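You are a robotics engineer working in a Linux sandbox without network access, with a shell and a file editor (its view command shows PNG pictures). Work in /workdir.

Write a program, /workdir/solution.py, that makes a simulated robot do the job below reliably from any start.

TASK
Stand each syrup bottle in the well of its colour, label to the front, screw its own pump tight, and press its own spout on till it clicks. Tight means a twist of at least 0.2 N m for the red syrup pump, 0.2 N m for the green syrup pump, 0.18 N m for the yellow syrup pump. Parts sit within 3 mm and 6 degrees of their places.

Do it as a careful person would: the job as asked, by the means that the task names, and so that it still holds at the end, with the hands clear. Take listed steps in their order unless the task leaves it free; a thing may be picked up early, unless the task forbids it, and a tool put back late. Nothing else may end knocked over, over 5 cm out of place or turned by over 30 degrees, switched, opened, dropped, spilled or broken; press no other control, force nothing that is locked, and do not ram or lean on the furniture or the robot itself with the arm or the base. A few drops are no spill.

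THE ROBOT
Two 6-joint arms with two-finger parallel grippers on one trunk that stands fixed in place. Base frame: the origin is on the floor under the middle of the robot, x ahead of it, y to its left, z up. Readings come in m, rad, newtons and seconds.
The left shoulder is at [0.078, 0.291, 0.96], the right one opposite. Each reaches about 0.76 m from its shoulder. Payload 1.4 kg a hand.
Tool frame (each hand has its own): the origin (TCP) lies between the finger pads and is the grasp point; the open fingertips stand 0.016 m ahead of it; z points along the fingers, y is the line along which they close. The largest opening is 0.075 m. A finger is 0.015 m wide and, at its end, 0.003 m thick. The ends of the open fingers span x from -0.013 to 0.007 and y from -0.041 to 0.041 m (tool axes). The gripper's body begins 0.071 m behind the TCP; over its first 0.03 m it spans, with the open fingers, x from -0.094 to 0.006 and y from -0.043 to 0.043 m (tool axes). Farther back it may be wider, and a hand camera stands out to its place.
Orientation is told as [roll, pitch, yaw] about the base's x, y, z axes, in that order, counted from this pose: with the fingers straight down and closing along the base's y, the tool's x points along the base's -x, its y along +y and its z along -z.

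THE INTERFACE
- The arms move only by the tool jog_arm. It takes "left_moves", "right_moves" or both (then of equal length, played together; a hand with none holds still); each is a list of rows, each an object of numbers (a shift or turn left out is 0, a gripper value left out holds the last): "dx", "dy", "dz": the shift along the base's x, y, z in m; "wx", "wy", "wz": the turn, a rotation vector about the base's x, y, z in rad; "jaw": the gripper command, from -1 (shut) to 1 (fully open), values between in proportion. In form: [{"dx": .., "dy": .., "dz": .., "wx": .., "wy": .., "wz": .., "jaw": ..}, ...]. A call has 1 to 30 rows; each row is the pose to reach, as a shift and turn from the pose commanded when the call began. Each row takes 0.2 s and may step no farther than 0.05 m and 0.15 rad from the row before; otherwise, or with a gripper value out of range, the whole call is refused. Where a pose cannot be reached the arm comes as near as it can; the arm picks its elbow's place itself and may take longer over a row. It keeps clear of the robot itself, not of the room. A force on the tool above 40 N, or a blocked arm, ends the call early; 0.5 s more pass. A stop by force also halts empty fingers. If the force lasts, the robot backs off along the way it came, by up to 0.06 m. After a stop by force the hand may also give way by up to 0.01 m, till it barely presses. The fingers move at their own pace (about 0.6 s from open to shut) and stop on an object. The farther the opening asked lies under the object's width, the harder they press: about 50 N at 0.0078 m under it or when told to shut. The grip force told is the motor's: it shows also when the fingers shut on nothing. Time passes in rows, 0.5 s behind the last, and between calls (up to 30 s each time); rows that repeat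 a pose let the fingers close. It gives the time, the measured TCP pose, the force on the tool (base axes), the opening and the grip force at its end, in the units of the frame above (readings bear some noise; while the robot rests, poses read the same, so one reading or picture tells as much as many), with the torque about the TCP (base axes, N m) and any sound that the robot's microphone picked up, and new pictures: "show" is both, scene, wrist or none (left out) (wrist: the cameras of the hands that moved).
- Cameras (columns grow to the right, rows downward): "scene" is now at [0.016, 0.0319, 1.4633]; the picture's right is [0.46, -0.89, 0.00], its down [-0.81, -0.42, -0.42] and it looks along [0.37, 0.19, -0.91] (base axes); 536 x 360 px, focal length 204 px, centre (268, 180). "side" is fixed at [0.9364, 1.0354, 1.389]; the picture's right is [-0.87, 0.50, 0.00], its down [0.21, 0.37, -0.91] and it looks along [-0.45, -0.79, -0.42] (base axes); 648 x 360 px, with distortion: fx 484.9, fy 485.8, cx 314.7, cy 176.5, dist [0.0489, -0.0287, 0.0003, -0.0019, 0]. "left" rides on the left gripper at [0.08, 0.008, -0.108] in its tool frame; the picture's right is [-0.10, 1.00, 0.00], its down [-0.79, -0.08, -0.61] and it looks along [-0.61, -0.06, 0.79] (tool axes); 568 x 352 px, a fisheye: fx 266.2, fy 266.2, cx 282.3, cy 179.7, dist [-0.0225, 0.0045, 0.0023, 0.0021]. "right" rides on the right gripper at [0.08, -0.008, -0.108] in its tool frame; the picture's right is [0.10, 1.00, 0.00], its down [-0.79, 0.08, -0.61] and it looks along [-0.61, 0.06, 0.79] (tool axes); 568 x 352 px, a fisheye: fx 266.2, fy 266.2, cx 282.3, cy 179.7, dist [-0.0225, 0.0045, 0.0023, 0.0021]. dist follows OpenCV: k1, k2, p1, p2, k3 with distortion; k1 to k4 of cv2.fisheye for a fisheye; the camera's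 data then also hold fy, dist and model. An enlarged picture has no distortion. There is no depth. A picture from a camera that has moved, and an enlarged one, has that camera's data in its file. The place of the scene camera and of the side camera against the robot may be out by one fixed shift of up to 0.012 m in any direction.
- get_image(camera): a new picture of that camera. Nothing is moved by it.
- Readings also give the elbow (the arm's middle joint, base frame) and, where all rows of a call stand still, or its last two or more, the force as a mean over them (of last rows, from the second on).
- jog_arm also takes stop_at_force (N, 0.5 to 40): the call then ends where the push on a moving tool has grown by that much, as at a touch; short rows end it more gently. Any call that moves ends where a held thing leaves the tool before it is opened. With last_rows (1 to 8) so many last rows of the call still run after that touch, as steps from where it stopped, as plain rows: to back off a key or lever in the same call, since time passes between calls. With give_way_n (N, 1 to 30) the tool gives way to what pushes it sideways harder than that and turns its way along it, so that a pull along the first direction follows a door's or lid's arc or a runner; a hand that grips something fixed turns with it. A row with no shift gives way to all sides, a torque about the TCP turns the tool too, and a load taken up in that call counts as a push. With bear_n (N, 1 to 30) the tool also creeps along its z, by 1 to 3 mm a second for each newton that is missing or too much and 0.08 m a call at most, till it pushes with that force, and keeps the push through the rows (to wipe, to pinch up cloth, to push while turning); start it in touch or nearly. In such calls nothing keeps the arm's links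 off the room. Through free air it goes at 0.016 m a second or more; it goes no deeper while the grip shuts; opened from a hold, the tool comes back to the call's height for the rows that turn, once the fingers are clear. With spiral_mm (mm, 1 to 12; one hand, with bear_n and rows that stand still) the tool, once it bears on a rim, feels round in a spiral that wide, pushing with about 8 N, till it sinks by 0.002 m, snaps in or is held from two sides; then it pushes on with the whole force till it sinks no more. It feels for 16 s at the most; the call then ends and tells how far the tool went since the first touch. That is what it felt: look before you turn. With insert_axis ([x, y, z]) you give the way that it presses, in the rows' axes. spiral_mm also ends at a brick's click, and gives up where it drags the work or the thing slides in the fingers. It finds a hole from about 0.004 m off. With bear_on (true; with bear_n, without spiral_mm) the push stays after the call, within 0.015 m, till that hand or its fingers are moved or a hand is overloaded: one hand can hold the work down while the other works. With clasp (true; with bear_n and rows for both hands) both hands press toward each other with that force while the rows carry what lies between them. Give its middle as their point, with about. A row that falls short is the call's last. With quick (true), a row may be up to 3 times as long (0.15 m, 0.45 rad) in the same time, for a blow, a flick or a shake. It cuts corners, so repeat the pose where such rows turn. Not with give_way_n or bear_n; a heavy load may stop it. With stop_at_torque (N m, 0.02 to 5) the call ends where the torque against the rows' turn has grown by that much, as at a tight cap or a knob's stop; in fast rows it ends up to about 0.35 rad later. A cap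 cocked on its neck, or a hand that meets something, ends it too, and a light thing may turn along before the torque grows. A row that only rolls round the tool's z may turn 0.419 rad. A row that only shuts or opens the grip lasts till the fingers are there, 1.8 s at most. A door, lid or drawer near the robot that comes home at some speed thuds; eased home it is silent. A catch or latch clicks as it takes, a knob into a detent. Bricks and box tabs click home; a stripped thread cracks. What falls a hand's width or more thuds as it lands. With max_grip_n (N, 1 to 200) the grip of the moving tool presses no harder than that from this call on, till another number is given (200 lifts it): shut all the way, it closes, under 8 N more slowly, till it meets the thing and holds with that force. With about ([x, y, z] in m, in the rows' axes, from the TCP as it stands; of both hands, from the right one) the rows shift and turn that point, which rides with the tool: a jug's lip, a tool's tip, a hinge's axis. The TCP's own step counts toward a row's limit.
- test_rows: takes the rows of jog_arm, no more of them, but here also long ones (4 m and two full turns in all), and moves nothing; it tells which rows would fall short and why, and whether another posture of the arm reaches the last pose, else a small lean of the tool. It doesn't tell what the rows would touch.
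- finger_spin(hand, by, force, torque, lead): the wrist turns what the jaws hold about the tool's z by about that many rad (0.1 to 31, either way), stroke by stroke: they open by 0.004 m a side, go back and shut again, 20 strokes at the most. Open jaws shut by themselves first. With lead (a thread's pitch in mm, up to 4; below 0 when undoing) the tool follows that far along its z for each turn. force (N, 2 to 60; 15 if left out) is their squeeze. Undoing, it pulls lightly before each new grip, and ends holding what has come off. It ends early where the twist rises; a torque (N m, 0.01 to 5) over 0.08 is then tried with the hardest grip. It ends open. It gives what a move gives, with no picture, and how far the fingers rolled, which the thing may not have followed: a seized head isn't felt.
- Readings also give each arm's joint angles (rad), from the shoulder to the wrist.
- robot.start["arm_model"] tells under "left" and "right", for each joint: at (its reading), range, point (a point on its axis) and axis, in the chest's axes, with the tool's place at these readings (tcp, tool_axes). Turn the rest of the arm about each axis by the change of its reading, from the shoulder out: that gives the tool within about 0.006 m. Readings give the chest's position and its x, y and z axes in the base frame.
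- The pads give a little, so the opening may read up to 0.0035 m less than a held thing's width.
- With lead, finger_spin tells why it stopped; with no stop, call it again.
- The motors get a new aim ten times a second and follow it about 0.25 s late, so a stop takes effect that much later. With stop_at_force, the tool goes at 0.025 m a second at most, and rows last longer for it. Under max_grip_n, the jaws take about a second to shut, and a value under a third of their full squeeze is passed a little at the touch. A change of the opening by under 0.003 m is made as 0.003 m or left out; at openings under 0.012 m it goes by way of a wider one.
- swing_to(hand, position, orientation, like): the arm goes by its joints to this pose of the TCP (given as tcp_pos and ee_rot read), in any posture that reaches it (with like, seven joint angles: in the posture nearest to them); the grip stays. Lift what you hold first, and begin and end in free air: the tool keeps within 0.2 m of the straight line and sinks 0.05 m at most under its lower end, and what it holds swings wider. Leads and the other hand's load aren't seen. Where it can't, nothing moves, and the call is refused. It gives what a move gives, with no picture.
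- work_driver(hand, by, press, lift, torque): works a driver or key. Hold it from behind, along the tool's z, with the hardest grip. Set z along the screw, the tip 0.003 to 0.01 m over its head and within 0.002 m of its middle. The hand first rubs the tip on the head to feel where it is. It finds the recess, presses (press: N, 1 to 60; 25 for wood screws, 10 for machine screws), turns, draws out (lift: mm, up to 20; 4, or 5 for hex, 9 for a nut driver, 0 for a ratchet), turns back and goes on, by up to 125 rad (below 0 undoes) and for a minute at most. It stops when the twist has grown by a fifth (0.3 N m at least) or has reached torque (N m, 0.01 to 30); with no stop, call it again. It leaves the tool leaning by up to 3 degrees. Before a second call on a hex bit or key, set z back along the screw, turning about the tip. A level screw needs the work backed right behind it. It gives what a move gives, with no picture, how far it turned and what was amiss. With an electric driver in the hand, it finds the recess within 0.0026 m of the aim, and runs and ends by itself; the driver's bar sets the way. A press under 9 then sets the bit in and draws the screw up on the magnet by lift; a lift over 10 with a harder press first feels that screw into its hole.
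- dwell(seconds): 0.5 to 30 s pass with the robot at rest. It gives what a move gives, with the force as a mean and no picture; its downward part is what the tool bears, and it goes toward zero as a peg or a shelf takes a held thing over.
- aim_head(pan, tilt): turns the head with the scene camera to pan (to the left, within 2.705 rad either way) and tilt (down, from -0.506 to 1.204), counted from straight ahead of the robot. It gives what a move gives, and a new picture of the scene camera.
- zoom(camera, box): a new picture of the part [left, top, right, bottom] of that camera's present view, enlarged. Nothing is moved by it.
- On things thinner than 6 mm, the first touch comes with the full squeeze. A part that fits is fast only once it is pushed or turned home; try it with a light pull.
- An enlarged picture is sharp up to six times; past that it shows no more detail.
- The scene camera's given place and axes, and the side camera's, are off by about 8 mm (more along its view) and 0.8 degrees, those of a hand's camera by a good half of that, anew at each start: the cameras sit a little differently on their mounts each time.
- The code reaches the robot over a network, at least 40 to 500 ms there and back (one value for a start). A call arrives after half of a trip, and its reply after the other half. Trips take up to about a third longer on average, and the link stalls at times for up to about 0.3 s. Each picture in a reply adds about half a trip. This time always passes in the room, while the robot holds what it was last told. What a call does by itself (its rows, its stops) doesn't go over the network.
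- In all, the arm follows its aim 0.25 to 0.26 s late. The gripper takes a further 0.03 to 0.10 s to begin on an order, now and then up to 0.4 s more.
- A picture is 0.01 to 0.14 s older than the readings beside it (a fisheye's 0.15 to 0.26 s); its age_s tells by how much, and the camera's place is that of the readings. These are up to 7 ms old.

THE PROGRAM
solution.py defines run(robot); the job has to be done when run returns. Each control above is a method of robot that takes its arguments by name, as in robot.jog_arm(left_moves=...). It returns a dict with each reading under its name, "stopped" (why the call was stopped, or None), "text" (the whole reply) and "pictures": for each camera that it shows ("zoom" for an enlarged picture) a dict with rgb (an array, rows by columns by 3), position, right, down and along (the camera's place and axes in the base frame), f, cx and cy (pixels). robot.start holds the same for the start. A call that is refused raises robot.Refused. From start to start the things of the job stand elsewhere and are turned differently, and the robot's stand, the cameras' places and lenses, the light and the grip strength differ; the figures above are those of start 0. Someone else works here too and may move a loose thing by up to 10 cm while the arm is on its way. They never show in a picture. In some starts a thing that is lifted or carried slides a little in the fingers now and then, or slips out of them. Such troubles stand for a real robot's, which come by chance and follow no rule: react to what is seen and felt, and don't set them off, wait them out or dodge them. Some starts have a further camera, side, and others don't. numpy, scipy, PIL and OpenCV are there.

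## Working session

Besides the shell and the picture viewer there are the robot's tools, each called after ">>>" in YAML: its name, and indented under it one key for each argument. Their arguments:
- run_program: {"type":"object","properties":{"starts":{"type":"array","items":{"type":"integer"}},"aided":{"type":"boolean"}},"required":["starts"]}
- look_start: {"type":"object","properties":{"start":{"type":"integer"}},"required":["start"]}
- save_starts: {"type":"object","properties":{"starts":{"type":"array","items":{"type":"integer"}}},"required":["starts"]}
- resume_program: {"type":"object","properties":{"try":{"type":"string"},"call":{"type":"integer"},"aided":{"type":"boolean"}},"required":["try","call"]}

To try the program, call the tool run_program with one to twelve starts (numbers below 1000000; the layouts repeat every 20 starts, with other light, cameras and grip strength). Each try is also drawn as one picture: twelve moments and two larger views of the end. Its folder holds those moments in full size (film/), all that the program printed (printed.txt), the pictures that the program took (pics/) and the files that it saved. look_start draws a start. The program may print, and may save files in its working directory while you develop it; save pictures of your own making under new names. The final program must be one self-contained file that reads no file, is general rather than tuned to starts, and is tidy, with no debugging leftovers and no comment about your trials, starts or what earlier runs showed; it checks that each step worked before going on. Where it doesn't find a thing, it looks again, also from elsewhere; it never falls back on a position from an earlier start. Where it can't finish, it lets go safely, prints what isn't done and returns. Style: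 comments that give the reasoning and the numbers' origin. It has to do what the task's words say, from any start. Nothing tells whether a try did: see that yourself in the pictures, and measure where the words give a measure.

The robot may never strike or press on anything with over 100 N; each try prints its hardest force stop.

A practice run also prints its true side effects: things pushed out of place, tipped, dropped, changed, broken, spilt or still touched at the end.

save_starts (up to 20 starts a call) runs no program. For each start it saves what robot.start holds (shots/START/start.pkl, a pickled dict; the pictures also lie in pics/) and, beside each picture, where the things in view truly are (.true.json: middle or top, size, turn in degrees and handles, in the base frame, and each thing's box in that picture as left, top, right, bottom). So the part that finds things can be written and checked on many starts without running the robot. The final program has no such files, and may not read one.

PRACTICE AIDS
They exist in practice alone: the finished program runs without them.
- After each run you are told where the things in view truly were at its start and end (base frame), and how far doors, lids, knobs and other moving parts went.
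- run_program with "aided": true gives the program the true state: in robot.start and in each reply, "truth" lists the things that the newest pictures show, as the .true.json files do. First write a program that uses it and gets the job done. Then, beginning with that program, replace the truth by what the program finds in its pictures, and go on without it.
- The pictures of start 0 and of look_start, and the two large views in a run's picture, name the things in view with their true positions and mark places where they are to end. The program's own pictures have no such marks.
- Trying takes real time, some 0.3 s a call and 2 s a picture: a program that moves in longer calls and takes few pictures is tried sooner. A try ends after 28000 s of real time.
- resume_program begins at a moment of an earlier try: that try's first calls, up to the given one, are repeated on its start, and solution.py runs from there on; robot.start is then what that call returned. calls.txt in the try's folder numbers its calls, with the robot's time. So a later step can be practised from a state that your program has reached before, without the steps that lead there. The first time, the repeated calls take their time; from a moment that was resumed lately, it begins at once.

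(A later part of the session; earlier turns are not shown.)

```bash
cd /workdir; cat src/c_vision.py src/d_arm.py
```

```text
# ---------------------------------------------------------------- fitting shapes to pictures

Fit = namedtuple("Fit", "pose score shown merit")
PAINTS = COLOURS + ("wood", "glass", "rim", "white", "black")
SEARCHED = 160          # outline points that a coarse search scores
NO_FIT = Fit(None, 0.0, 0.0, -np.inf)


def ramp(values, low, high):
    return np.clip((values - low) / (high - low), 0, 1)


def sample(image, pixels):
    return cv2.remap(image, np.float32(pixels), None, cv2.INTER_LINEAR,
                     borderMode=cv2.BORDER_REPLICATE)


def freedom(lean, yaw, across, height, pivot=(0, 0, 0), azimuth=0.0):
    """How far a pose may be out, as one-sigma twists in the thing's own frame.

    `lean` and `across` may be pairs, for the axis along the azimuth and the one square to it.
    """
    both = np.ones(2)
    twists = np.kron(np.eye(2), turn(azimuth * UP)) * np.r_[lean * both, yaw, across * both, height]
    twists[3:, :3] = np.cross(pivot, twists[:3, :3].T).T
    return twists


def twisted(pose, twist):
    return pose @ frame(twist[3:], turn(twist[:3]))


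def camera_of(picture):
    return frame(picture["position"],
                 squared(np.c_[picture["right"], picture["down"], picture["along"]]))


class View:
    """A picture without distortion, taken from `eye`. Shapes are posed in the camera's frame."""

    def __init__(self, picture):
        self.focal = picture["f"]
        self.centre = np.array([picture["cx"], picture["cy"]]) - 0.5
        self.eye = camera_of(picture)
        self.rgb = cv2.GaussianBlur(np.float32(picture["rgb"]), (0, 0), 0.8)
        self.size = np.array(self.rgb.shape[1::-1])
        self.open = np.ones(self.rgb.shape[:2], np.uint8)
        self.maps = self.paint_maps()

    def paint_maps(self):
        """For each paint, a picture that is higher by about 1 inside it than outside."""
        # The table, the card and the floor are grey, which tells the light's cast.
        pixels = self.rgb[::4, ::4].reshape(-1, 3)
        top, low = pixels.max(1), pixels.min(1)
        grey = pixels[(low > 45) & (top < 240) & (low > 0.8 * top)]
        cast = np.median(grey / grey.mean(1, keepdims=True), 0) if len(grey) > 200 else np.ones(3)
        r, g, b = cv2.split(self.rgb / np.float32(cast))
        top, low = np.maximum(np.maximum(r, g), b) + 8, np.minimum(np.minimum(r, g), b) + 8
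        # Hue is the colour's lead over the other channels as a share of the brightness, so
        # shade leaves it alone. The pink trays reach 0.3 in red. The wood is near 0.27 in yellow,
        # and so is a yellow top that mirrors the lamp, so both count as partly yellow.
        warm = (np.minimum(r, g) - b) / top
        tan = ramp(r - g, -0.04 * top, 0.02 * top)
        return {"red": ramp((r - np.maximum(g, b)) / top, 0.3, 0.5) * ramp(warm, 0.3, 0.2),
                "green": ramp((g - np.maximum(r, b)) / top, 0.1, 0.3),
                "yellow": (0.4 * ramp(warm, 0.1, 0.25) + 0.6 * ramp(warm, 0.3, 0.52)) * tan,
                "pink": ramp((r - g) / top, 0.08, 0.2) * ramp(warm, 0.1, 0.04),
                "grey": ramp(low / top, 0.75, 0.9),
                "wood": ramp(warm, 0.06, 0.18) * tan,
                # Frosted glass adds a white haze, which lifts the darkest channel by a tenth.
                "glass": np.log(low) / 0.12,
                "rim": np.log(low) / 0.1,
                "white": np.log(low) / 0.5,
                "black": -np.log(top) / 0.6}

    def project(self, points):
        return points[..., :2] / np.maximum(points[..., 2:], 1e-3) * self.focal + self.centre

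    def pixels(self, spots):
        return self.project(carry(inverse(self.eye), spots))

    def spot(self, pixel, height):
        """The point of this height in the base frame that a pixel shows."""
        ray = self.eye[:3, :3] @ np.r_[(pixel - self.centre) / self.focal, 1]
        return self.eye[:3, 3] + ray * (height - self.eye[2, 3]) / min(ray[2], -1e-3)

    def without(self, shape, pose, margin):
        """The mask of what can be seen, less this shape and a margin around it."""
        mask = self.open.copy()
        for p in shape:
            points = carry(pose, p.points)
            if points[:, 2].min() > 0.01:
                hull = cv2.convexHull(np.int32(self.project(points)))
                cv2.fillConvexPoly(mask, hull, 0)
                width = 2 * margin * self.focal / points[:, 2].mean()
                cv2.polylines(mask, [hull], True, 0, max(1, int(width)))
        return mask

    def hide(self, shape, pose, margin=1.5 * MM):
        """Leaves what lies behind this shape out of all later fits."""
        self.open = self.without(shape, pose, margin)

    def blobs(self, paint, mask):
        """The middle pixels of the patches of this paint."""
        _, _, stats, middles = cv2.connectedComponentsWithStats(mask * (self.maps[paint] > 0.5))
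        return middles[1:][stats[1:, cv2.CC_STAT_AREA] >= 20]

    def shows(self, pixels):
        spots = np.clip(np.int32(pixels + 0.5), 0, self.size - 1)
        inside = ((pixels > 2) & (pixels < self.size - 3)).all(-1)
        return inside & (self.open[spots[..., 1], spots[..., 0]] > 0)

    def edges(self, shape, pose, step):
        """The outline's points, their pixels, their outward normals there and their paints."""
        points, tangents, paints = outline(shape, inverse(pose)[:3, 3], step)
        ahead = carry(pose, points)[:, 2] > 0.02
        points, tangents, paints = points[ahead], tangents[ahead], paints[ahead]
        pixels = self.project(carry(pose, points))
        along = self.project(carry(pose, points + 0.1 * MM * tangents)) - pixels
        return points, pixels, unit(along @ [[0, -1], [1, 0]] + 1e-12), paints

    def contrast(self, shape, pose, twists, reach):
        """For each twist of the pose, how well the paints end where the outline says.

        The paints are compared `reach` inside and outside of the outline.
        """
        points, _, normals, paints = self.edges(shape, pose, 2 * MM)
        chosen = np.flatnonzero(np.isin(paints, PAINTS))
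        if len(chosen) < 8:
            return np.zeros(len(twists))
        chosen = chosen[::len(chosen) // SEARCHED + 1]
        points, normals, paints = points[chosen], normals[chosen], paints[chosen]
        spread = max(1.0, reach * self.focal / np.median(carry(pose, points)[:, 2]))
        axes = np.float32(pose[:3, :3] @ turn(twists[:, :3]))
        places = np.float32(carry(pose, twists[:, 3:]))
        total, weights = 0.0, 0.0
        for paint in set(paints):
            mine = paints == paint
            pixels = np.float32(self.project(
                np.float32(points[mine]) @ axes.transpose(0, 2, 1) + places[:, None]))
            level = self.blurred(paint, spread / 2)
            inner, outer = (sample(level, pixels + np.float32(s * spread * normals[mine]))
                            for s in (-1, 1))
            if paint == "rim":
                inner, outer = sample(level, pixels), np.maximum(inner, outer)
            # Chance edges match glass far more often than they match a colour.
            weight = 0.5 if paint in ("glass", "wood") else 1.0
            total += weight * (np.clip(inner - outer, -0.3, 1) * self.shows(pixels)).sum(1)
            weights += weight * mine.sum()
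        return total / weights

    def blurred(self, paint, sigma):
        key = (paint, round(2 * np.log2(sigma)))
        if key not in self.maps:
            self.maps[key] = cv2.GaussianBlur(self.maps[paint], (0, 0), 2 ** (key[1] / 2))
        return self.maps[key]

    def search(self, shape, pose, free, tries):
        """The best pose within about 2.5 sigma: random poses, then ever finer ones near the best."""
        chance = np.random.default_rng(0)
        amounts = chance.normal(size=(tries, 6)) * 1.2
        amounts[0] = 0
        arm = np.ptp(np.vstack([p.points for p in shape]), axis=0).max() / 2
        moves = np.linalg.norm(free[3:], axis=0) + arm * np.linalg.norm(free[:3], axis=0)
        for reach in (3 * MM, 2.4 * MM, 1.8 * MM, 1.3 * MM, 1 * MM):
            scores = self.contrast(shape, pose, amounts @ free.T, reach)
            scores -= 0.004 * (amounts ** 2).sum(1)
            best = amounts[np.argsort(-scores)[:16]]
            steps = np.minimum(0.5, 0.8 * reach / np.maximum(moves, 1e-9))
            amounts = np.repeat(best, min(60, tries // 16), 0)
            amounts = np.vstack([best, amounts + chance.normal(size=amounts.shape) * steps])
        return twisted(pose, free @ best[0]), scores.max()

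    def nearest_edges(self, pixels, normals, paints, span, depth):
        """How far along each normal the fitting edge lies, and whether there is one."""
        offsets = np.arange(-span - 2, span + 2.1, 0.5)
        lines = pixels[:, None] + offsets[:, None] * normals[:, None]
        sideways = (normals @ [[0, 1], [-1, 0]])[:, None]

        def profile(image, out=0.0):
            return sum(sample(image, lines + out * normals[:, None] + s * sideways)
                       for s in (-1.5, 0, 1.5)) / 3

        rgb = profile(self.rgb)
        slope = np.linalg.norm(rgb[:, 5:-3] - rgb[:, 3:-5], axis=2)
        merit = ramp(slope, 2, 14)
        for paint in set(paints) & set(PAINTS):
            mine = paints == paint
            level = profile(self.maps[paint])[mine]
            # A white part in shade may also be darker than what lies behind it.
            merit[mine] = np.maximum(ramp(level[:, :-8] - level[:, 8:], 0.1, 0.7),
                                     merit[mine] * 0.6 * (paint == "white"))
            if paint == "glass":
                slope[mine] = level[:, 3:-5] - level[:, 5:-3]
            if paint == "rim":
                width = max(2.0, 1.5 * MM * self.focal / depth)
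                smooth = self.blurred(paint, width / 4)
                inner, middle, outer = (profile(smooth, s * width)[mine, 4:-4] for s in (-1, 0, 1))
                slope[mine] = middle - (inner + outer) / 2
                merit[mine] = ramp(middle - np.maximum(inner, outer), 0.0, 0.7)
        before, here, after = slope[:, :-2], slope[:, 1:-1], slope[:, 2:]
        offsets = offsets[5:-5]
        merit = merit[:, 1:-1] * (here >= before) * (here > after)
        merit *= (0.7 + 0.3 * here / (here.max(1, keepdims=True) + 1e-6))
        merit *= np.exp(-(offsets / span) ** 2)
        at = np.arange(len(pixels)), merit.argmax(1)
        peak = (before - after)[at] / np.minimum((before - 2 * here + after)[at], -1e-6)
        return offsets[at[1]] + np.clip(peak, -1, 1) / 4, merit[at] > 0.08

    def refine(self, shape, pose, expected, free, spans):
        """Draws the outline onto the picture's edges, looking for them within ever fewer pixels."""
        stiffness = np.linalg.inv(free @ free.T + 1e-12 * np.eye(6))
        depth = np.linalg.norm(carry(pose, shape[0].points.mean(0)))
        step = np.clip(6 * depth / self.focal, 1 * MM, 4 * MM)
        for span in spans:
            points, pixels, normals, paints = self.edges(shape, pose, step)
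            shown = self.shows(pixels)
            if shown.sum() < 20:
                return NO_FIT
            points, pixels, normals, paints = (a[shown] for a in (points, pixels, normals, paints))
            offsets, found = self.nearest_edges(pixels, normals, paints, span, depth)
            target = (normals * pixels).sum(1) + offsets
            coloured = np.isin(paints, COLOURS)
            # Neighbouring points err together, so each counts as if good to 1.5 px only, and
            # the faint, doubled edges of glass to 3 px.
            trust = 1 / np.where(paints == "glass", 3.0, 1.5) ** 2
            # Only a colour's edge is sure to be the right one when it is found far off.
            doubt = np.where(coloured, span / 3, min(span / 4, 2))
            for _ in range(4):
                seen = carry(pose, points)
                miss = target - (normals * self.project(seen)).sum(1)
                pull = np.c_[normals, -(normals * seen[:, :2]).sum(1) / seen[:, 2]]
                pull = (pull * self.focal / seen[:, 2:]) @ pose[:3, :3]
                slopes = np.c_[np.cross(points, pull), pull]
                weights = found * trust / (1 + (miss / doubt) ** 2)
                back = inverse(pose) @ expected
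                strayed = np.r_[turn_vector(back), back[:3, 3]]
                pose = twisted(pose, np.linalg.solve(slopes.T * weights @ slopes + stiffness,
                                                     slopes.T * weights @ miss + stiffness @ strayed))
        # From close by, the shapes' own errors of half a millimetre come to more than 1.5 px.
        close = max(1.5, 0.5 * MM * self.focal / depth)
        merit = np.average(found * np.exp(-(miss / close) ** 2), weights=trust)
        # The surest paint that is in view decides whether the thing is there at all.
        judges = coloured if coloured.sum() >= 20 else np.ones(len(paints), bool)
        return Fit(pose, (found & (abs(miss) < close))[judges].mean(), shown.mean(),
                   merit - 0.002 * strayed @ stiffness @ strayed)

    def find(self, shape, expected, free, tries=3000):
        """The best fit of a shape near where it is expected."""
        searched = self.search(shape, expected, free, tries)[0]
        wide, narrow = (20, 14, 10, 7, 5, 3.5, 2.5, 2.5), (7, 5, 3.5, 2.5, 2.5)
        return max((self.refine(shape, pose, expected, free, spans)
                    for pose, spans in ((searched, wide), (searched, narrow), (expected, narrow))),
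                   key=lambda fit: fit.merit)


def enlarged(robot, camera, low, high):
    return View(robot.zoom(camera=camera, box=[int(v) for v in (*low, *high)])["pictures"]["zoom"])
# ---------------------------------------------------------------- the arms

FINGERS_DOWN = np.diag([-1.0, 1.0, -1.0])
WIDEST = 75 * MM
# The joints' stiffness in N m per rad, from the torque readings while pressing on a firm top.
STIFFNESS = np.array([200, 320, 220, 30, 17, 7])
MOST_LAG = np.repeat([15 * MM, 3 * DEG], 3)
ROW = ("dx", "dy", "dz", "wx", "wy", "wz")


def angle_about(axis, start, end):
    """The turn about an axis that takes one direction nearest to another."""
    return np.arctan2(np.cross(start, end) @ axis,
                      (start * end).sum(-1) - (start @ axis) * (end @ axis))


class Joints:
    """An arm's chain: a turntable, three parallel hinges, and two wrist axes that cross."""

    def __init__(self, model, chest):
        real = np.any(model["axis"], axis=1)
        self.points = carry(chest, model["point"])[real]
        self.axes = unit(np.array(model["axis"])[real] @ chest[:3, :3].T)
        self.limits = (np.array(model["range"]) - np.array(model["at"])[:, None])[real]
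        self.tool = chest @ frame(model["tcp"], squared(np.transpose(model["tool_axes"])))
        last = self.axes[5]
        self.wrist = self.points[5] + last * ((self.points[4] - self.points[5]) @ last)

    def solve(self, poses):
        """For many tool poses, the joints' turns since the start and the reach that is left."""
        base, shoulder, elbow, knuckle = self.points[:4]
        table, hinge, _, _, fifth, sixth = self.axes
        moves = poses @ inverse(self.tool)
        wrist = each(moves[:, :3, :3], self.wrist) + moves[:, :3, 3]
        q1 = angle_about(table, self.wrist - base, wrist - base)
        back = turn(-q1[:, None] * table)
        wrist, axes = base + each(back, wrist - base), back @ moves[:, :3, :3]
        side = np.sign(np.cross(hinge, sixth) @ fifth)
        pitch = angle_about(hinge, fifth, side * np.cross(hinge, axes @ sixth))
        pitched = turn(pitch[:, None] * hinge)
        axes = pitched.transpose(0, 2, 1) @ axes
        q5 = angle_about(fifth, sixth, axes @ sixth)
        q6 = angle_about(sixth, fifth, turn(-q5[:, None] * fifth) @ axes @ fifth)
        span = wrist + pitched @ (knuckle - self.wrist) - shoulder
        upper, fore = elbow - shoulder, knuckle - elbow
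        bend = angle_about(hinge, upper, fore)
        cosine = ((span ** 2).sum(1) - upper @ upper - fore @ fore) / (
            2 * np.linalg.norm(upper) * np.linalg.norm(fore))
        q3 = np.sign(bend) * np.arccos(np.clip(cosine, -1, 1)) - bend
        q2 = angle_about(hinge, upper + turn(q3[:, None] * hinge) @ fore, span)
        return (np.c_[q1, q2, q3, wrap(pitch - q2 - q3), q5, q6],
                np.linalg.norm(upper) + np.linalg.norm(fore) - np.linalg.norm(span, axis=1))

    def room(self, poses):
        """For many tool poses, how far the joints stay from their limits; below 0 if out of reach."""
        angles, reach = self.solve(poses)
        room = np.minimum(angles - self.limits[:, 0], self.limits[:, 1] - angles).min(1)
        # A nearly straight elbow gains no more reach, so there 3 mm that are left count as a degree.
        return np.minimum(room, (reach - 8 * MM) / (3 * MM) * DEG)

    def jacobian(self, pose):
        """The tool's shift and turn for a turn of each joint."""
        moved, columns = np.eye(4), []
        for point, axis, angle in zip(self.points, self.axes, self.solve(pose[None])[0][0]):
            now = moved[:3, :3] @ axis
            columns.append(np.r_[np.cross(now, pose[:3, 3] - carry(moved, point)), now])
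            moved = moved @ frame(point, turn(angle * axis)) @ frame(-point)
        return np.transpose(columns)


class Arm:
    """One arm. Its true pose is its reading plus an error, which every look measures anew."""

    def __init__(self, robot, side):
        self.robot, self.side = robot, side
        start = robot.start
        chest = frame(start["chest position"], np.transpose(start["chest axes"]))
        self.joints = Joints(start["arm_model"][side], chest)
        self.base = self.joints.points[0]
        self.error = np.zeros(6)
        self.load = self.hold = None    # the thing in the fingers, and its pose in the tool's frame
        self.at = None                  # the thing that the fingers are round, held or not
        self.sounds = []
        self.note(start)
        self.command, self.lag = self.reading, np.zeros(6)
        self.picture = start["pictures"].get(side) or robot.get_image(camera=side)["pictures"][side]
        # Where the camera is said to sit in the tool's frame, and where it is found to sit.
        self.mount = self.camera = inverse(self.reading) @ camera_of(self.picture)
        # The picture's far sides would stretch the rest of an enlargement out of all use.
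        height, width = self.picture["rgb"].shape[:2]
        self.field = np.array([[0.2 * width, 0], [0.8 * width, height]])

    def __str__(self):
        return f"the {self.side} arm"

    def note(self, reply):
        def value(name):
            return np.array(reply[f"{self.side}_{name}"])
        axes = Rotation.from_euler("xyz", value("ee_rot")).as_matrix() @ FINGERS_DOWN
        self.reading = frame(value("tcp_pos"), axes)
        self.opening = value("grip_width")
        self.force, self.torque = value("force"), value("ft_torque")
        self.sounds += [reply["heard"]] if reply.get("heard") else []

    @property
    def pose(self):
        return nudged(self.reading, self.error)

    @property
    def load_pose(self):
        return self.pose @ self.hold

    @property
    def slack(self):
        """The command under which the tool would stay where it is without pushing on anything."""
        return nudged(self.reading, self.lag)

    def locate(self, pose):
        self.error = offset(self.reading, pose)

    def room(self, poses):
        return self.joints.room(nudged(poses, -self.error))

    def balls(self, opening):
        """The room that the hand and its load take, if the fingers open at least this far."""
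        balls = hand_balls(max(self.opening, opening))
        if self.load:
            points = carry(self.hold, self.load.points[::5])
            balls = np.vstack([balls, np.c_[points, np.zeros(len(points))]])
        return balls

    def jog(self, commands, opening=None, **options):
        """Plays these commanded poses as rows; tells why it was stopped, if it was."""
        jaw = {} if opening is None else {"jaw": float(np.clip(2 * opening / WIDEST - 1, -1, 1))}
        for first in range(0, len(commands), 30):
            part = commands[first:first + 30]
            rows = [dict(zip(ROW, offset(self.command, pose).tolist()), **jaw) for pose in part]
            reply = self.robot.jog_arm(**{self.side + "_moves": rows}, **options)
            self.note(reply)
            stopped = reply["stopped"]
            # A stop takes the command back to where the tool has got.
            self.command = self.slack if stopped else part[-1]
            if self.load and (self.opening < KINDS[self.load.kind].width / 2
                              or "left the tool" in (stopped or "")):
                thing, self.load = self.load, None
                thing.put(None)
                raise Setback(f"{thing} has slipped out of the fingers")
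            if stopped:
                return stopped
        return None

    def follow(self, aims, pace, **options):
        """Commands these poses in turn, by about `pace` a row."""
        commands = between([self.command] + aims, pace, min(0.14, 5 * pace))
        # The arm goes on creeping for about a second after its last step.
        return self.jog(commands + commands[-1:] * 3, **options)

    def move(self, poses, pace=30 * MM, touching=False, **options):
        """Brings the tool through these true poses.

        Each move in free air measures how far the soft joints lag, and later moves allow for it.
        """
        if self.room(np.array(poses)).min() < -DEG:
            raise Setback(f"{self} does not reach far enough")
        stopped = self.follow([nudged(pose, self.lag - self.error) for pose in poses], pace, **options)
        if not touching:
            # A part of the lag is chance, so only a part of each change is taken over.
            self.lag += 0.7 * (offset(self.reading, self.command) - self.lag)
            self.lag = np.clip(self.lag, -MOST_LAG, MOST_LAG)
        return stopped

    def shift(self, by, pace, **options):
        """Moves without a turn, which leaves the wrist's play where it is: the surest small move."""
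        return self.follow([frame(by) @ self.command], pace, **options)

    def push(self, slack, force):
        """Pushes straight down with about this force, from the command that pushes with none.

        A command that only went down would also push forward, as the joints give unequally.
        """
        jacobian = self.joints.jacobian(self.reading)
        return self.follow([nudged(slack, jacobian @ (-force * jacobian[2] / STIFFNESS))], 1.5 * MM)

    def settle(self, pose, within):
        """Comes to rest at a pose close by, in spite of the joints' friction."""
        for _ in range(4):
            miss = pose[:3, 3] - self.pose[:3, 3]
            if np.linalg.norm(miss) < within:
                break
            self.shift(0.7 * miss, 1 * MM)

    def grip(self, opening, **options):
        self.jog([self.command] * 3, opening, **options)

    def pixels(self, pose, spots):
        """Where the hand's camera shows these points when the tool has this pose."""
        rays = carry(inverse(pose @ self.camera), spots)
        sideways = np.linalg.norm(rays[:, :2], axis=1, keepdims=True) + 1e-9
        # In a fisheye the distance from the centre goes with the angle.
        pixels = rays[:, :2] / sideways * np.arctan2(sideways, rays[:, 2:]) * self.picture["f"]
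        return pixels + (self.picture["cx"], self.picture["cy"])

    def sees(self, pose, spots):
        """The share of these points that lies well within the field, when the tool has this pose."""
        pixels = self.pixels(pose, spots)
        return ((pixels > self.field[0] + 20) & (pixels < self.field[1] - 20)).all(1).mean()

    def view(self, spots, margin):
        """An enlarged picture of these points and of `margin` around them, the fingers masked."""
        pixels = self.pixels(self.pose, spots)
        distance = np.linalg.norm(spots - (self.pose @ self.camera)[:3, 3], axis=1).mean()
        spare = margin / distance * self.picture["f"]
        low = np.clip(pixels.min(0) - spare, self.field[0], self.field[1] - 60)
        high = np.clip(pixels.max(0) + spare, low + 60, self.field[1])
        view = enlarged(self.robot, self.side, low, high)
        self.reading = view.eye @ inverse(self.mount)
        view.eye = self.pose @ self.camera
        view.hide(finger_shape(self.opening), inverse(self.camera))
        return view
```

```bash
cd /workdir; cat src/e_things.py src/f_plan.py src/g_bench.py
```

```text
# ---------------------------------------------------------------- the things and the room they take

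# How each kind is handled: its width between the pads, the pads' height on it, how far it must
# rise to come clear of a seat, and the hand's headings, tilts and sideways leans on it in degrees.
Kind = namedtuple("Kind", "width pads lift headings tilts leans")
KINDS = {
    "bottle": Kind(BOTTLE_WIDTH, 72 * MM, 45 * MM, range(0, 360, 90), (10, 20, 30, 40), (0,)),
    "pump": Kind(COLLAR_WIDTH, 12 * MM, 118 * MM, range(0, 360, 15), range(15, 70, 5), (0,)),
    # The nozzle has to pass between the fingers. A hand that leans can take a spout from close
    # beside the rack; the light spout then squares itself to the pads.
    "spout": Kind(HEAD_WIDTH, 17 * MM, 25 * MM, (-40, -20, 0, 20, 40, 145, 160, 180, 200, 215),
                  (0, 10, 20, 30, 40), (0, -5, 5, -10, 10)),
}
PAD = np.array([1, 0, 10]) * MM     # where the fingers touch a thing, in the tool's frame
GAP = 16 * MM                       # how much wider than a thing the fingers come to it

Column = namedtuple("Column", "middle axes half radius top")


class Thing:
    """A part, the thing that it sits in or on, if any, and its pose, if that is known."""

    def __init__(self, kind, colour=None):
        self.kind, self.colour = kind, colour
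        self.seat = self.local = None
        self.fast = False       # whether it is home: in its well, tight, or clicked
        self.failed_ways = []   # the grips with which taking it has gone wrong

    def __str__(self):
        return f"the {self.colour} {self.kind}" if self.colour else f"the {self.kind}"

    def put(self, pose, seat=None):
        self.seat, self.local = seat, inverse(seat.pose) @ pose if seat else pose

    @property
    def known(self):
        return all(thing.local is not None for thing in [self] + self.supports())

    @property
    def pose(self):
        return self.seat.pose @ self.local if self.seat else self.local

    @property
    def shape(self):
        if self.kind == "bottle":
            return bottle_shape(self.colour, whole=self.seat is None)
        if self.kind == "pump":
            return pump_shape(self.colour, whole=self.seat is None)
        if self.kind == "spout":
            return spout_shape(self.colour)
        return {"stand": stand_shape, "rack": rack_shape}[self.kind]()

    @property
    def points(self):
        return np.vstack([p.points for p in self.shape])

    @property
    def spots(self):
        return carry(self.pose, self.points)

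    @property
    def middle(self):
        return self.spots.mean(0)

    def supports(self):
        return [self.seat] + self.seat.supports() if self.seat else []

    @property
    def base(self):
        return ([self] + self.supports())[-1]

    def columns(self):
        """Each solid piece as a rounded column, from its top down to the table."""
        for p in self.shape:
            if p.paint not in LINES and np.ptp(p.points[:, 2]) > 0 and p.facing is None:
                points = carry(self.pose, p.points)
                plan = np.float32(points[:, :2] / MM)
                middle, size, angle = cv2.minAreaRect(plan)
                corners = size[0] * size[1] - cv2.contourArea(cv2.convexHull(plan))
                radius = min(np.sqrt(max(corners, 0) / (4 - np.pi)), min(size) / 2)
                yield Column(np.array(middle) * MM, turn(angle * DEG * UP)[:2, :2],
                             np.array(size) / 2 * MM, radius * MM, points[:, 2].max())


def hand_balls(opening):
    """The hand as balls (x, y, z, radius) in the tool's frame.

    Those far from the TCP are padded by some 5 mm, which a turn of 2 degrees makes there.
    """
    balls = [(x, y, z, 15) for x in (-84, -57, -31, -4) for y in (-33, 0, 33) for z in (-81, -105)]
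    balls += [(-10, 0, -65, 12), (45, 0, -115, 24), (80, -6, -108, 25), (80, 6, -108, 25)]
    for z, thick, xs in ((15, 3, (4, -5)), (2, 6, (3, -16)), (-11, 9, (1, -13, -27)),
                         (-30, 17, (-3, -22, -40)), (-50, 26, (-8, -30, -52))):
        balls += [(x, side * (opening / MM + thick) / 2, z, thick / 2)
                  for x in xs for side in (-1, 1)]
    return np.array(balls) * MM


def gaps(columns, poses, balls):
    """For each pose and column, the least gap to the balls; 0.05 m stands for any wider one."""
    result = np.full((len(poses), len(columns)), 0.05)
    spots = balls[:, :3] @ poses[:, :3, :3].transpose(0, 2, 1) + poses[:, None, :3, 3]
    low, high = (spots - balls[:, 3:]).min(1), (spots + balls[:, 3:]).max(1)
    for k, column in enumerate(columns):
        reach = abs(column.axes) @ column.half + 0.05
        near = ((low < np.r_[column.middle + reach, column.top + 0.05]).all(1)
                & (high[:, :2] > column.middle - reach).all(1))
        out = abs((spots[near, :, :2] - column.middle) @ column.axes) - column.half + column.radius
        aside = np.hypot(*np.maximum(out, 0).transpose(2, 0, 1)) - column.radius
        above = spots[near, :, 2] - column.top
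        gap = np.where((aside > 0) & (above > 0), np.hypot(aside, above), np.maximum(aside, above))
        result[near, k] = np.minimum((gap - balls[:, 3]).min(1, initial=1), 0.05)
    return result
# ---------------------------------------------------------------- planning

LOOK_BACK = 90 * MM     # the hand comes to a thing, and leaves it, over this length of its own z
LEAST_GAP = 2 * MM
WIDE_GAP = 40 * MM      # kept where the hand has not looked yet: the readings may be out by 25 mm
LEAST_ROOM = 5 * DEG
RELAY_COST = 6          # what one more setting down is worth, against the costs of `strain`

Leg = namedtuple("Leg", "arm grip rest way")


class Rest(namedtuple("Rest", "local seat cost", defaults=[0.0])):
    """A place for a thing: a pose against its seat or, without a seat, in the base frame."""

    @property
    def pose(self):
        return self.seat.pose @ self.local if self.seat else self.local


def hand_axes(azimuth, tilt):
    """The hand facing along the azimuth, its fingers tilted that way from straight down."""
    return turn(azimuth * UP) @ turn([0, -tilt, 0]) @ FINGERS_DOWN


def azimuth_of(hand):
    return np.arctan2(-hand[0, 1], hand[1, 1])


def bearing(arm, pose):
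    """The azimuth at which the arm points straight out to this pose."""
    out = pose[:2, 3] - arm.base[:2]
    return np.arctan2(out[1], out[0])


def grip_on(kind, azimuth, tilt, lean=0.0):
    """The tool's pose in the frame of the thing that it grips."""
    axes = turn(lean * heading(azimuth)) @ hand_axes(azimuth, tilt)
    return frame(KINDS[kind].pads * UP, axes) @ frame(-PAD)


def backed(poses, distance):
    return poses @ frame([0, 0, -distance])


def strain(arm, hands, opening, columns, lift=0.0):
    """How awkward it is to come to each of these tool poses; infinite where it can't be done."""
    cost = np.full(len(hands), np.inf)
    near = np.flatnonzero(arm.room(hands) > LEAST_ROOM)
    if len(near):
        hands = hands[near]
        stations = [hands, backed(hands, LOOK_BACK / 2), backed(hands, LOOK_BACK)]
        room = np.min([arm.room(poses) for poses in stations + [raised(hands, lift)]], axis=0)
        gap = np.min([gaps(columns, poses, hand_balls(opening)) for poses in stations], axis=0)
        tilt = np.arccos(np.clip(-hands[:, 2, 2], -1, 1))
        # Near 25 degrees of tilt the camera sees a thing best, from the side and from above.
        cost[near] = np.where((room < LEAST_ROOM) | (gap.min(1) < LEAST_GAP), np.inf,
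                              3 * np.exp((LEAST_ROOM - room) / (5 * DEG))
                              + 3 * np.exp((LEAST_GAP - gap) / (6 * MM)).sum(1)
                              + ((tilt - 25 * DEG) / (20 * DEG)) ** 2)
    return cost


def next_leg(arms, thing, goals, rests, columns):
    """The next carry on the cheapest way to one of the goals, with up to two rests between.

    A rest lets the other arm take the thing over, or the same arm take it from another side.
    """
    kind = KINDS[thing.kind]
    ways = list(itertools.product(kind.headings, kind.tilts))
    grips = np.array([[grip_on(thing.kind, *np.radians([*way, lean])) for way in ways]
                      for lean in kind.leans])

    def costs(places, choices=grips[0], hands=arms):
        """Indexed by place, and by arm and way together."""
        poses = (np.array([place.pose for place in places])[:, None] @ choices).reshape(-1, 4, 4)
        return np.hstack([strain(arm, poses, kind.width + GAP, columns, kind.lift)
                          .reshape(len(places), -1) for arm in hands])

    holders = [arm for arm in arms if arm.load is thing]
    if holders:
        held = inverse(holders[0].hold)
    else:
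        leaning = np.vstack([costs([thing], choices) + abs(lean) / 4
                             for lean, choices in zip(kind.leans, grips)])
        taking = leaning.min(0)
        np.add.at(taking, thing.failed_ways, 3)

    def first_carry(places, placing):
        return costs(places, held[None], holders) if holders else taking + placing

    ending = costs(goals)
    places, total = goals, first_carry(goals, ending)
    if rests and total.min() > RELAY_COST:
        resting, onward = costs(rests), ending
        tolls = RELAY_COST + np.array([[rest.cost] for rest in rests])
        for _ in range(2):
            remaining = tolls + (resting + onward.min(0)).min(1, keepdims=True)
            onward = np.vstack([ending, resting + remaining])
        places, total = goals + rests, np.vstack([total, first_carry(rests, resting) + remaining])
    if not np.isfinite(total.min()):
        raise Setback(f"no arm can take {thing} to its place")
    place, way = np.unravel_index(total.argmin(), total.shape)
    if holders:
        return Leg(holders[0], held, places[place], None)
    grip = grips[leaning[:, way].argmin(), way % len(ways)]
    return Leg(arms[way // len(ways)], grip, places[place], way)


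def best_stroke(arms, pump, columns):
    """The arm, the tilt and the first and last azimuth for strokes that turn a pump clockwise."""
    options = []
    for arm, tilt in itertools.product(arms, np.radians(range(15, 50, 5))):
        azimuths = bearing(arm, pump.pose) + np.radians(range(120, -125, -5))
        hands = frame(pump.pose[:3, 3]) @ np.array([grip_on("pump", a, tilt) for a in azimuths])
        cost = strain(arm, hands, COLLAR_WIDTH + GAP, columns)
        # Over more than 80 degrees the arm's errors change enough to tug at the bottle.
        for steps in (16, 12, 9, 6, 4):
            options += [(cost[k:k + steps + 1].max() + 32 / steps, arm, tilt, *azimuths[[k, k + steps]])
                        for k in range(len(cost) - steps)]
    cost, *stroke = min(options, key=lambda option: option[0])
    if not np.isfinite(cost):
        raise Setback(f"no arm has room to turn {pump}")
    return stroke


def route(arm, goal, columns, balls):
    """A way through free air: up, across and down, as low and as straight as is clear."""
    ends = arm.pose, goal

    def facing(pose):
        """The hand's azimuth, counted from the arm's own so that it never wraps round."""
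        return bearing(arm, pose) + wrap(azimuth_of(pose) - bearing(arm, pose))

    def via(pose, height, inward):
        return frame(max(height - pose[2, 3], 0) * UP - inward * heading(bearing(arm, pose))) @ pose

    swung = facing(goal) - facing(ends[0])
    end_gaps = gaps(columns, np.array(ends), balls)
    least_room = min(arm.room(np.array(ends)).min() - DEG, 2 * DEG)
    best, best_cost = None, np.inf
    for rise, inward in itertools.product(np.arange(-0.12, 0.22, 0.02), np.arange(0, 0.13, 0.04)):
        height = max(pose[2, 3] for pose in ends) + rise
        first, last = (via(pose, height, inward) for pose in ends)
        halves = [nudged(pose, np.r_[0, 0, 0, sign * swung / 2 * UP])
                  for pose, sign in ((first, 1), (last, -1))]
        path = [ends[0], first, nudged(halves[0], offset(*halves) / 2), last, goal]
        length = sum(apart(a, b)[0] for a, b in zip(path, path[1:]))
        if length > best_cost:
            continue
        poses = np.array(between(path, 10 * MM, 4 * DEG))
        gap = gaps(columns, poses, balls)
        # A column that is near at either end has to be left behind little by little.
        away = np.linalg.norm(poses[:, None, :3, 3] - np.array(ends)[:, :3, 3], axis=2)
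        wanted = np.minimum((end_gaps + 0.2 * away[..., None]).min(1) - MM, WIDE_GAP)
        cost = length + np.max(wanted - gap, initial=0) / (10 * MM)
        clear = (gap > np.minimum(end_gaps.min(0) - 4 * MM, 10 * MM)).all()
        if clear and cost < best_cost and arm.room(poses).min() > least_room:
            best, best_cost = path[1:], cost
    if best is None:
        raise Setback(f"{arm} has no free way")
    return best
# ---------------------------------------------------------------- finding the things

WORK_AREA = np.array([[0.27, -0.45], [0.70, 0.62]])     # where the arms can work on the table
# The merit from which a thing counts as found: midway between that of true and of chance fits.
FOUND = {"stand": 0.55, "rack": 0.6, "pump": 0.6, "bottle": 0.48, "spout": 0.62}
LEVELS = {"stand": STAND_TOP, "rack": RACK_TOP, "bottle": TRAY, "spout": TRAY}


def central(views, spot):
    """The view that shows a point nearest to its middle."""
    return min(views, key=lambda view: np.linalg.norm(view.pixels(spot) - view.size / 2))


def marks(thing):
    """The patches of colour by which a thing is looked for, and where they lie on it."""
    if thing.kind == "stand":
        return [(colour, [-36 * MM, well(colour)[1, 3], 0]) for colour in COLOURS]
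    if thing.kind == "rack":
        return [(colour, hole[:3, 3] + 14 * MM * UP) for colour in COLOURS for hole in holes()]
    return [(thing.colour, np.array({"bottle": (-24, 0, 60), "spout": (-4, 0, 16)}[thing.kind]) * MM)]


class Bench:
    """The things of the job, and what pictures tell of their places."""

    def __init__(self):
        self.stand, self.rack = Thing("stand"), Thing("rack")
        # The surest ones come first, so that their colours don't mislead the search for the rest.
        self.parts = {(kind, colour): Thing(kind, colour)
                      for kind in ("pump", "bottle", "spout") for colour in COLOURS}
        self.things = [self.stand, self.rack, *self.parts.values()]
        self.extent = None      # the hull of the things as first found, which is surely all table

    @property
    def standing(self):
        """The things whose places are known, which leaves out one that is carried."""
        return [thing for thing in self.things if thing.known]

    def columns(self, but=None):
        return [column for thing in self.standing if thing is not but for column in thing.columns()]

    def group(self, base, but=None):
        return [base] + [thing for thing in self.standing
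                         if base in thing.supports() and but not in [thing] + thing.supports()]

    def free_holes(self, pump):
        taken = [other.pose for other in self.group(self.rack, pump)[1:]]
        return [hole for hole in holes()
                if all(apart(self.rack.pose @ hole, pose)[0] > PITCH / 2 for pose in taken)]

    def fit(self, view, group, free, tries=3000):
        """Fits things as one body, less what other things hide of them."""
        thing, eye = group[0], view.eye[:3, 3]
        distance = np.linalg.norm(thing.middle - eye)
        shape = []
        for other in self.standing:
            pose = inverse(thing.pose) @ other.pose
            if other in group:
                shape += placed(other.shape, pose, rise=3 * len(other.supports()))
            elif other not in thing.supports() and (
                    thing in other.supports() or other is not self.stand
                    and np.linalg.norm(other.middle - eye) < distance):
                shape += placed(other.shape, pose, "cover", 20)
        return view.find(shape, inverse(view.eye) @ thing.pose, free, tries)

    def try_out(self, views, thing, rests, yaw, across):
        """Puts a thing where it fits best, near one of these places; tells whether it fits there."""
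        best, best_rest = NO_FIT, None
        for rest in rests:
            thing.put(rest.pose, rest.seat)
            view, middle = central(views, thing.middle), thing.points.mean(0)
            free = freedom(1 * DEG, yaw * (thing.kind != "pump"), across, across, middle)
            fit = self.fit(view, self.group(thing), free)
            if fit.shown > 0.5 and fit.merit > max(best.merit, FOUND[thing.kind]):
                # A camera tells a direction well and a distance badly, but the height is known.
                spot = view.spot(view.project(carry(fit.pose, middle)), thing.middle[2])
                pose = upright(spot, yaw_of(view.eye @ fit.pose)) @ frame(-middle)
                best, best_rest = fit, rest if rest.seat else Rest(pose, None)
        thing.put(*(best_rest.pose, best_rest.seat) if best_rest else [None])
        return thing.known

    def guesses(self, views, thing):
        """The few places where patches of colour that are not accounted for look most like a thing."""
        taken = [p for other in self.standing for p in placed(other.shape, other.pose)
                 if p.paint in COLOURS + ("wood",)]
        chance = np.random.default_rng(0).normal(size=(200, 6))
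        scored = []
        for view, (paint, mark) in itertools.product(views, marks(thing)):
            twists = chance @ freedom(0, 5 * DEG, 3 * MM, 0, mark).T
            for pixel in view.blobs(paint, view.without(taken, inverse(view.eye), 3 * MM)):
                spot = view.spot(pixel, LEVELS[thing.kind] + mark[2])
                if (np.clip(spot[:2], *WORK_AREA) == spot[:2]).all() and central(views, spot) is view:
                    poses = [upright(spot, yaw * DEG) @ frame(-np.array(mark))
                             for yaw in range(0, 180 if thing is self.rack else 360, 15)]
                    scores = np.array([view.contrast(thing.shape, inverse(view.eye) @ pose, twists, 3 * MM)
                                       for pose in poses])
                    scored += [(scores[k].max(), twisted(poses[k], twists[scores[k].argmax()]))
                               for k in np.argsort(-scores.max(1))[:3]]
        return [Rest(pose, None) for _, pose in sorted(scored, key=lambda item: -item[0])[:9]]

    def seats(self, thing):
        """The seats in which a part may be without having been put there."""
        if thing.kind == "pump":
            bottle = self.parts["bottle", thing.colour]
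            return ([Rest(hole, self.rack) for hole in (self.free_holes(thing) if self.rack.known else [])]
                    + [Rest(frame(PUMP_LOOSE * UP), bottle)] * bottle.fast)
        return []

    def track(self, views, thing):
        return self.try_out(views, thing, [Rest(thing.pose, None)], 3 * DEG, 9 * MM)

    def seek(self, views, thing, rests=()):
        rests = [*rests, *self.seats(thing), *(self.guesses(views, thing) if thing.kind in LEVELS else [])]
        return self.try_out(views, thing, rests, 5 * DEG, 5 * MM)

    def free_spots(self, views):
        """Places where a loose thing can stand: plain table or plain tray for 40 mm around."""
        cell = 5 * MM
        xs, ys = np.meshgrid(*(np.arange(*ends, cell) for ends in WORK_AREA.T))
        things = [p for thing in self.standing for p in placed(thing.shape, thing.pose)]
        rests = []
        for paint, height in (("grey", TABLE), ("pink", TRAY)):
            spots = np.dstack([xs, ys, np.full(xs.shape, height)])
            plain = np.zeros(xs.shape, bool)
            for view in views:
                ground = view.without(things, inverse(view.eye), 3 * MM) * view.maps[paint]
                pixels = view.pixels(spots)
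                plain |= view.shows(pixels) & (sample(ground, pixels) > 0.5)
            room = cv2.distanceTransform(np.uint8(plain), cv2.DIST_L2, 5) * cell
            for spot, radius in zip(spots[::5, ::5].reshape(-1, 3), room[::5, ::5].ravel()):
                if radius > 40 * MM and cv2.pointPolygonTest(self.extent, spot[:2].tolist(), False) > 0:
                    rests.append(Rest(frame(spot), None, 3 * np.exp((40 * MM - radius) / (10 * MM))))
        return rests
```

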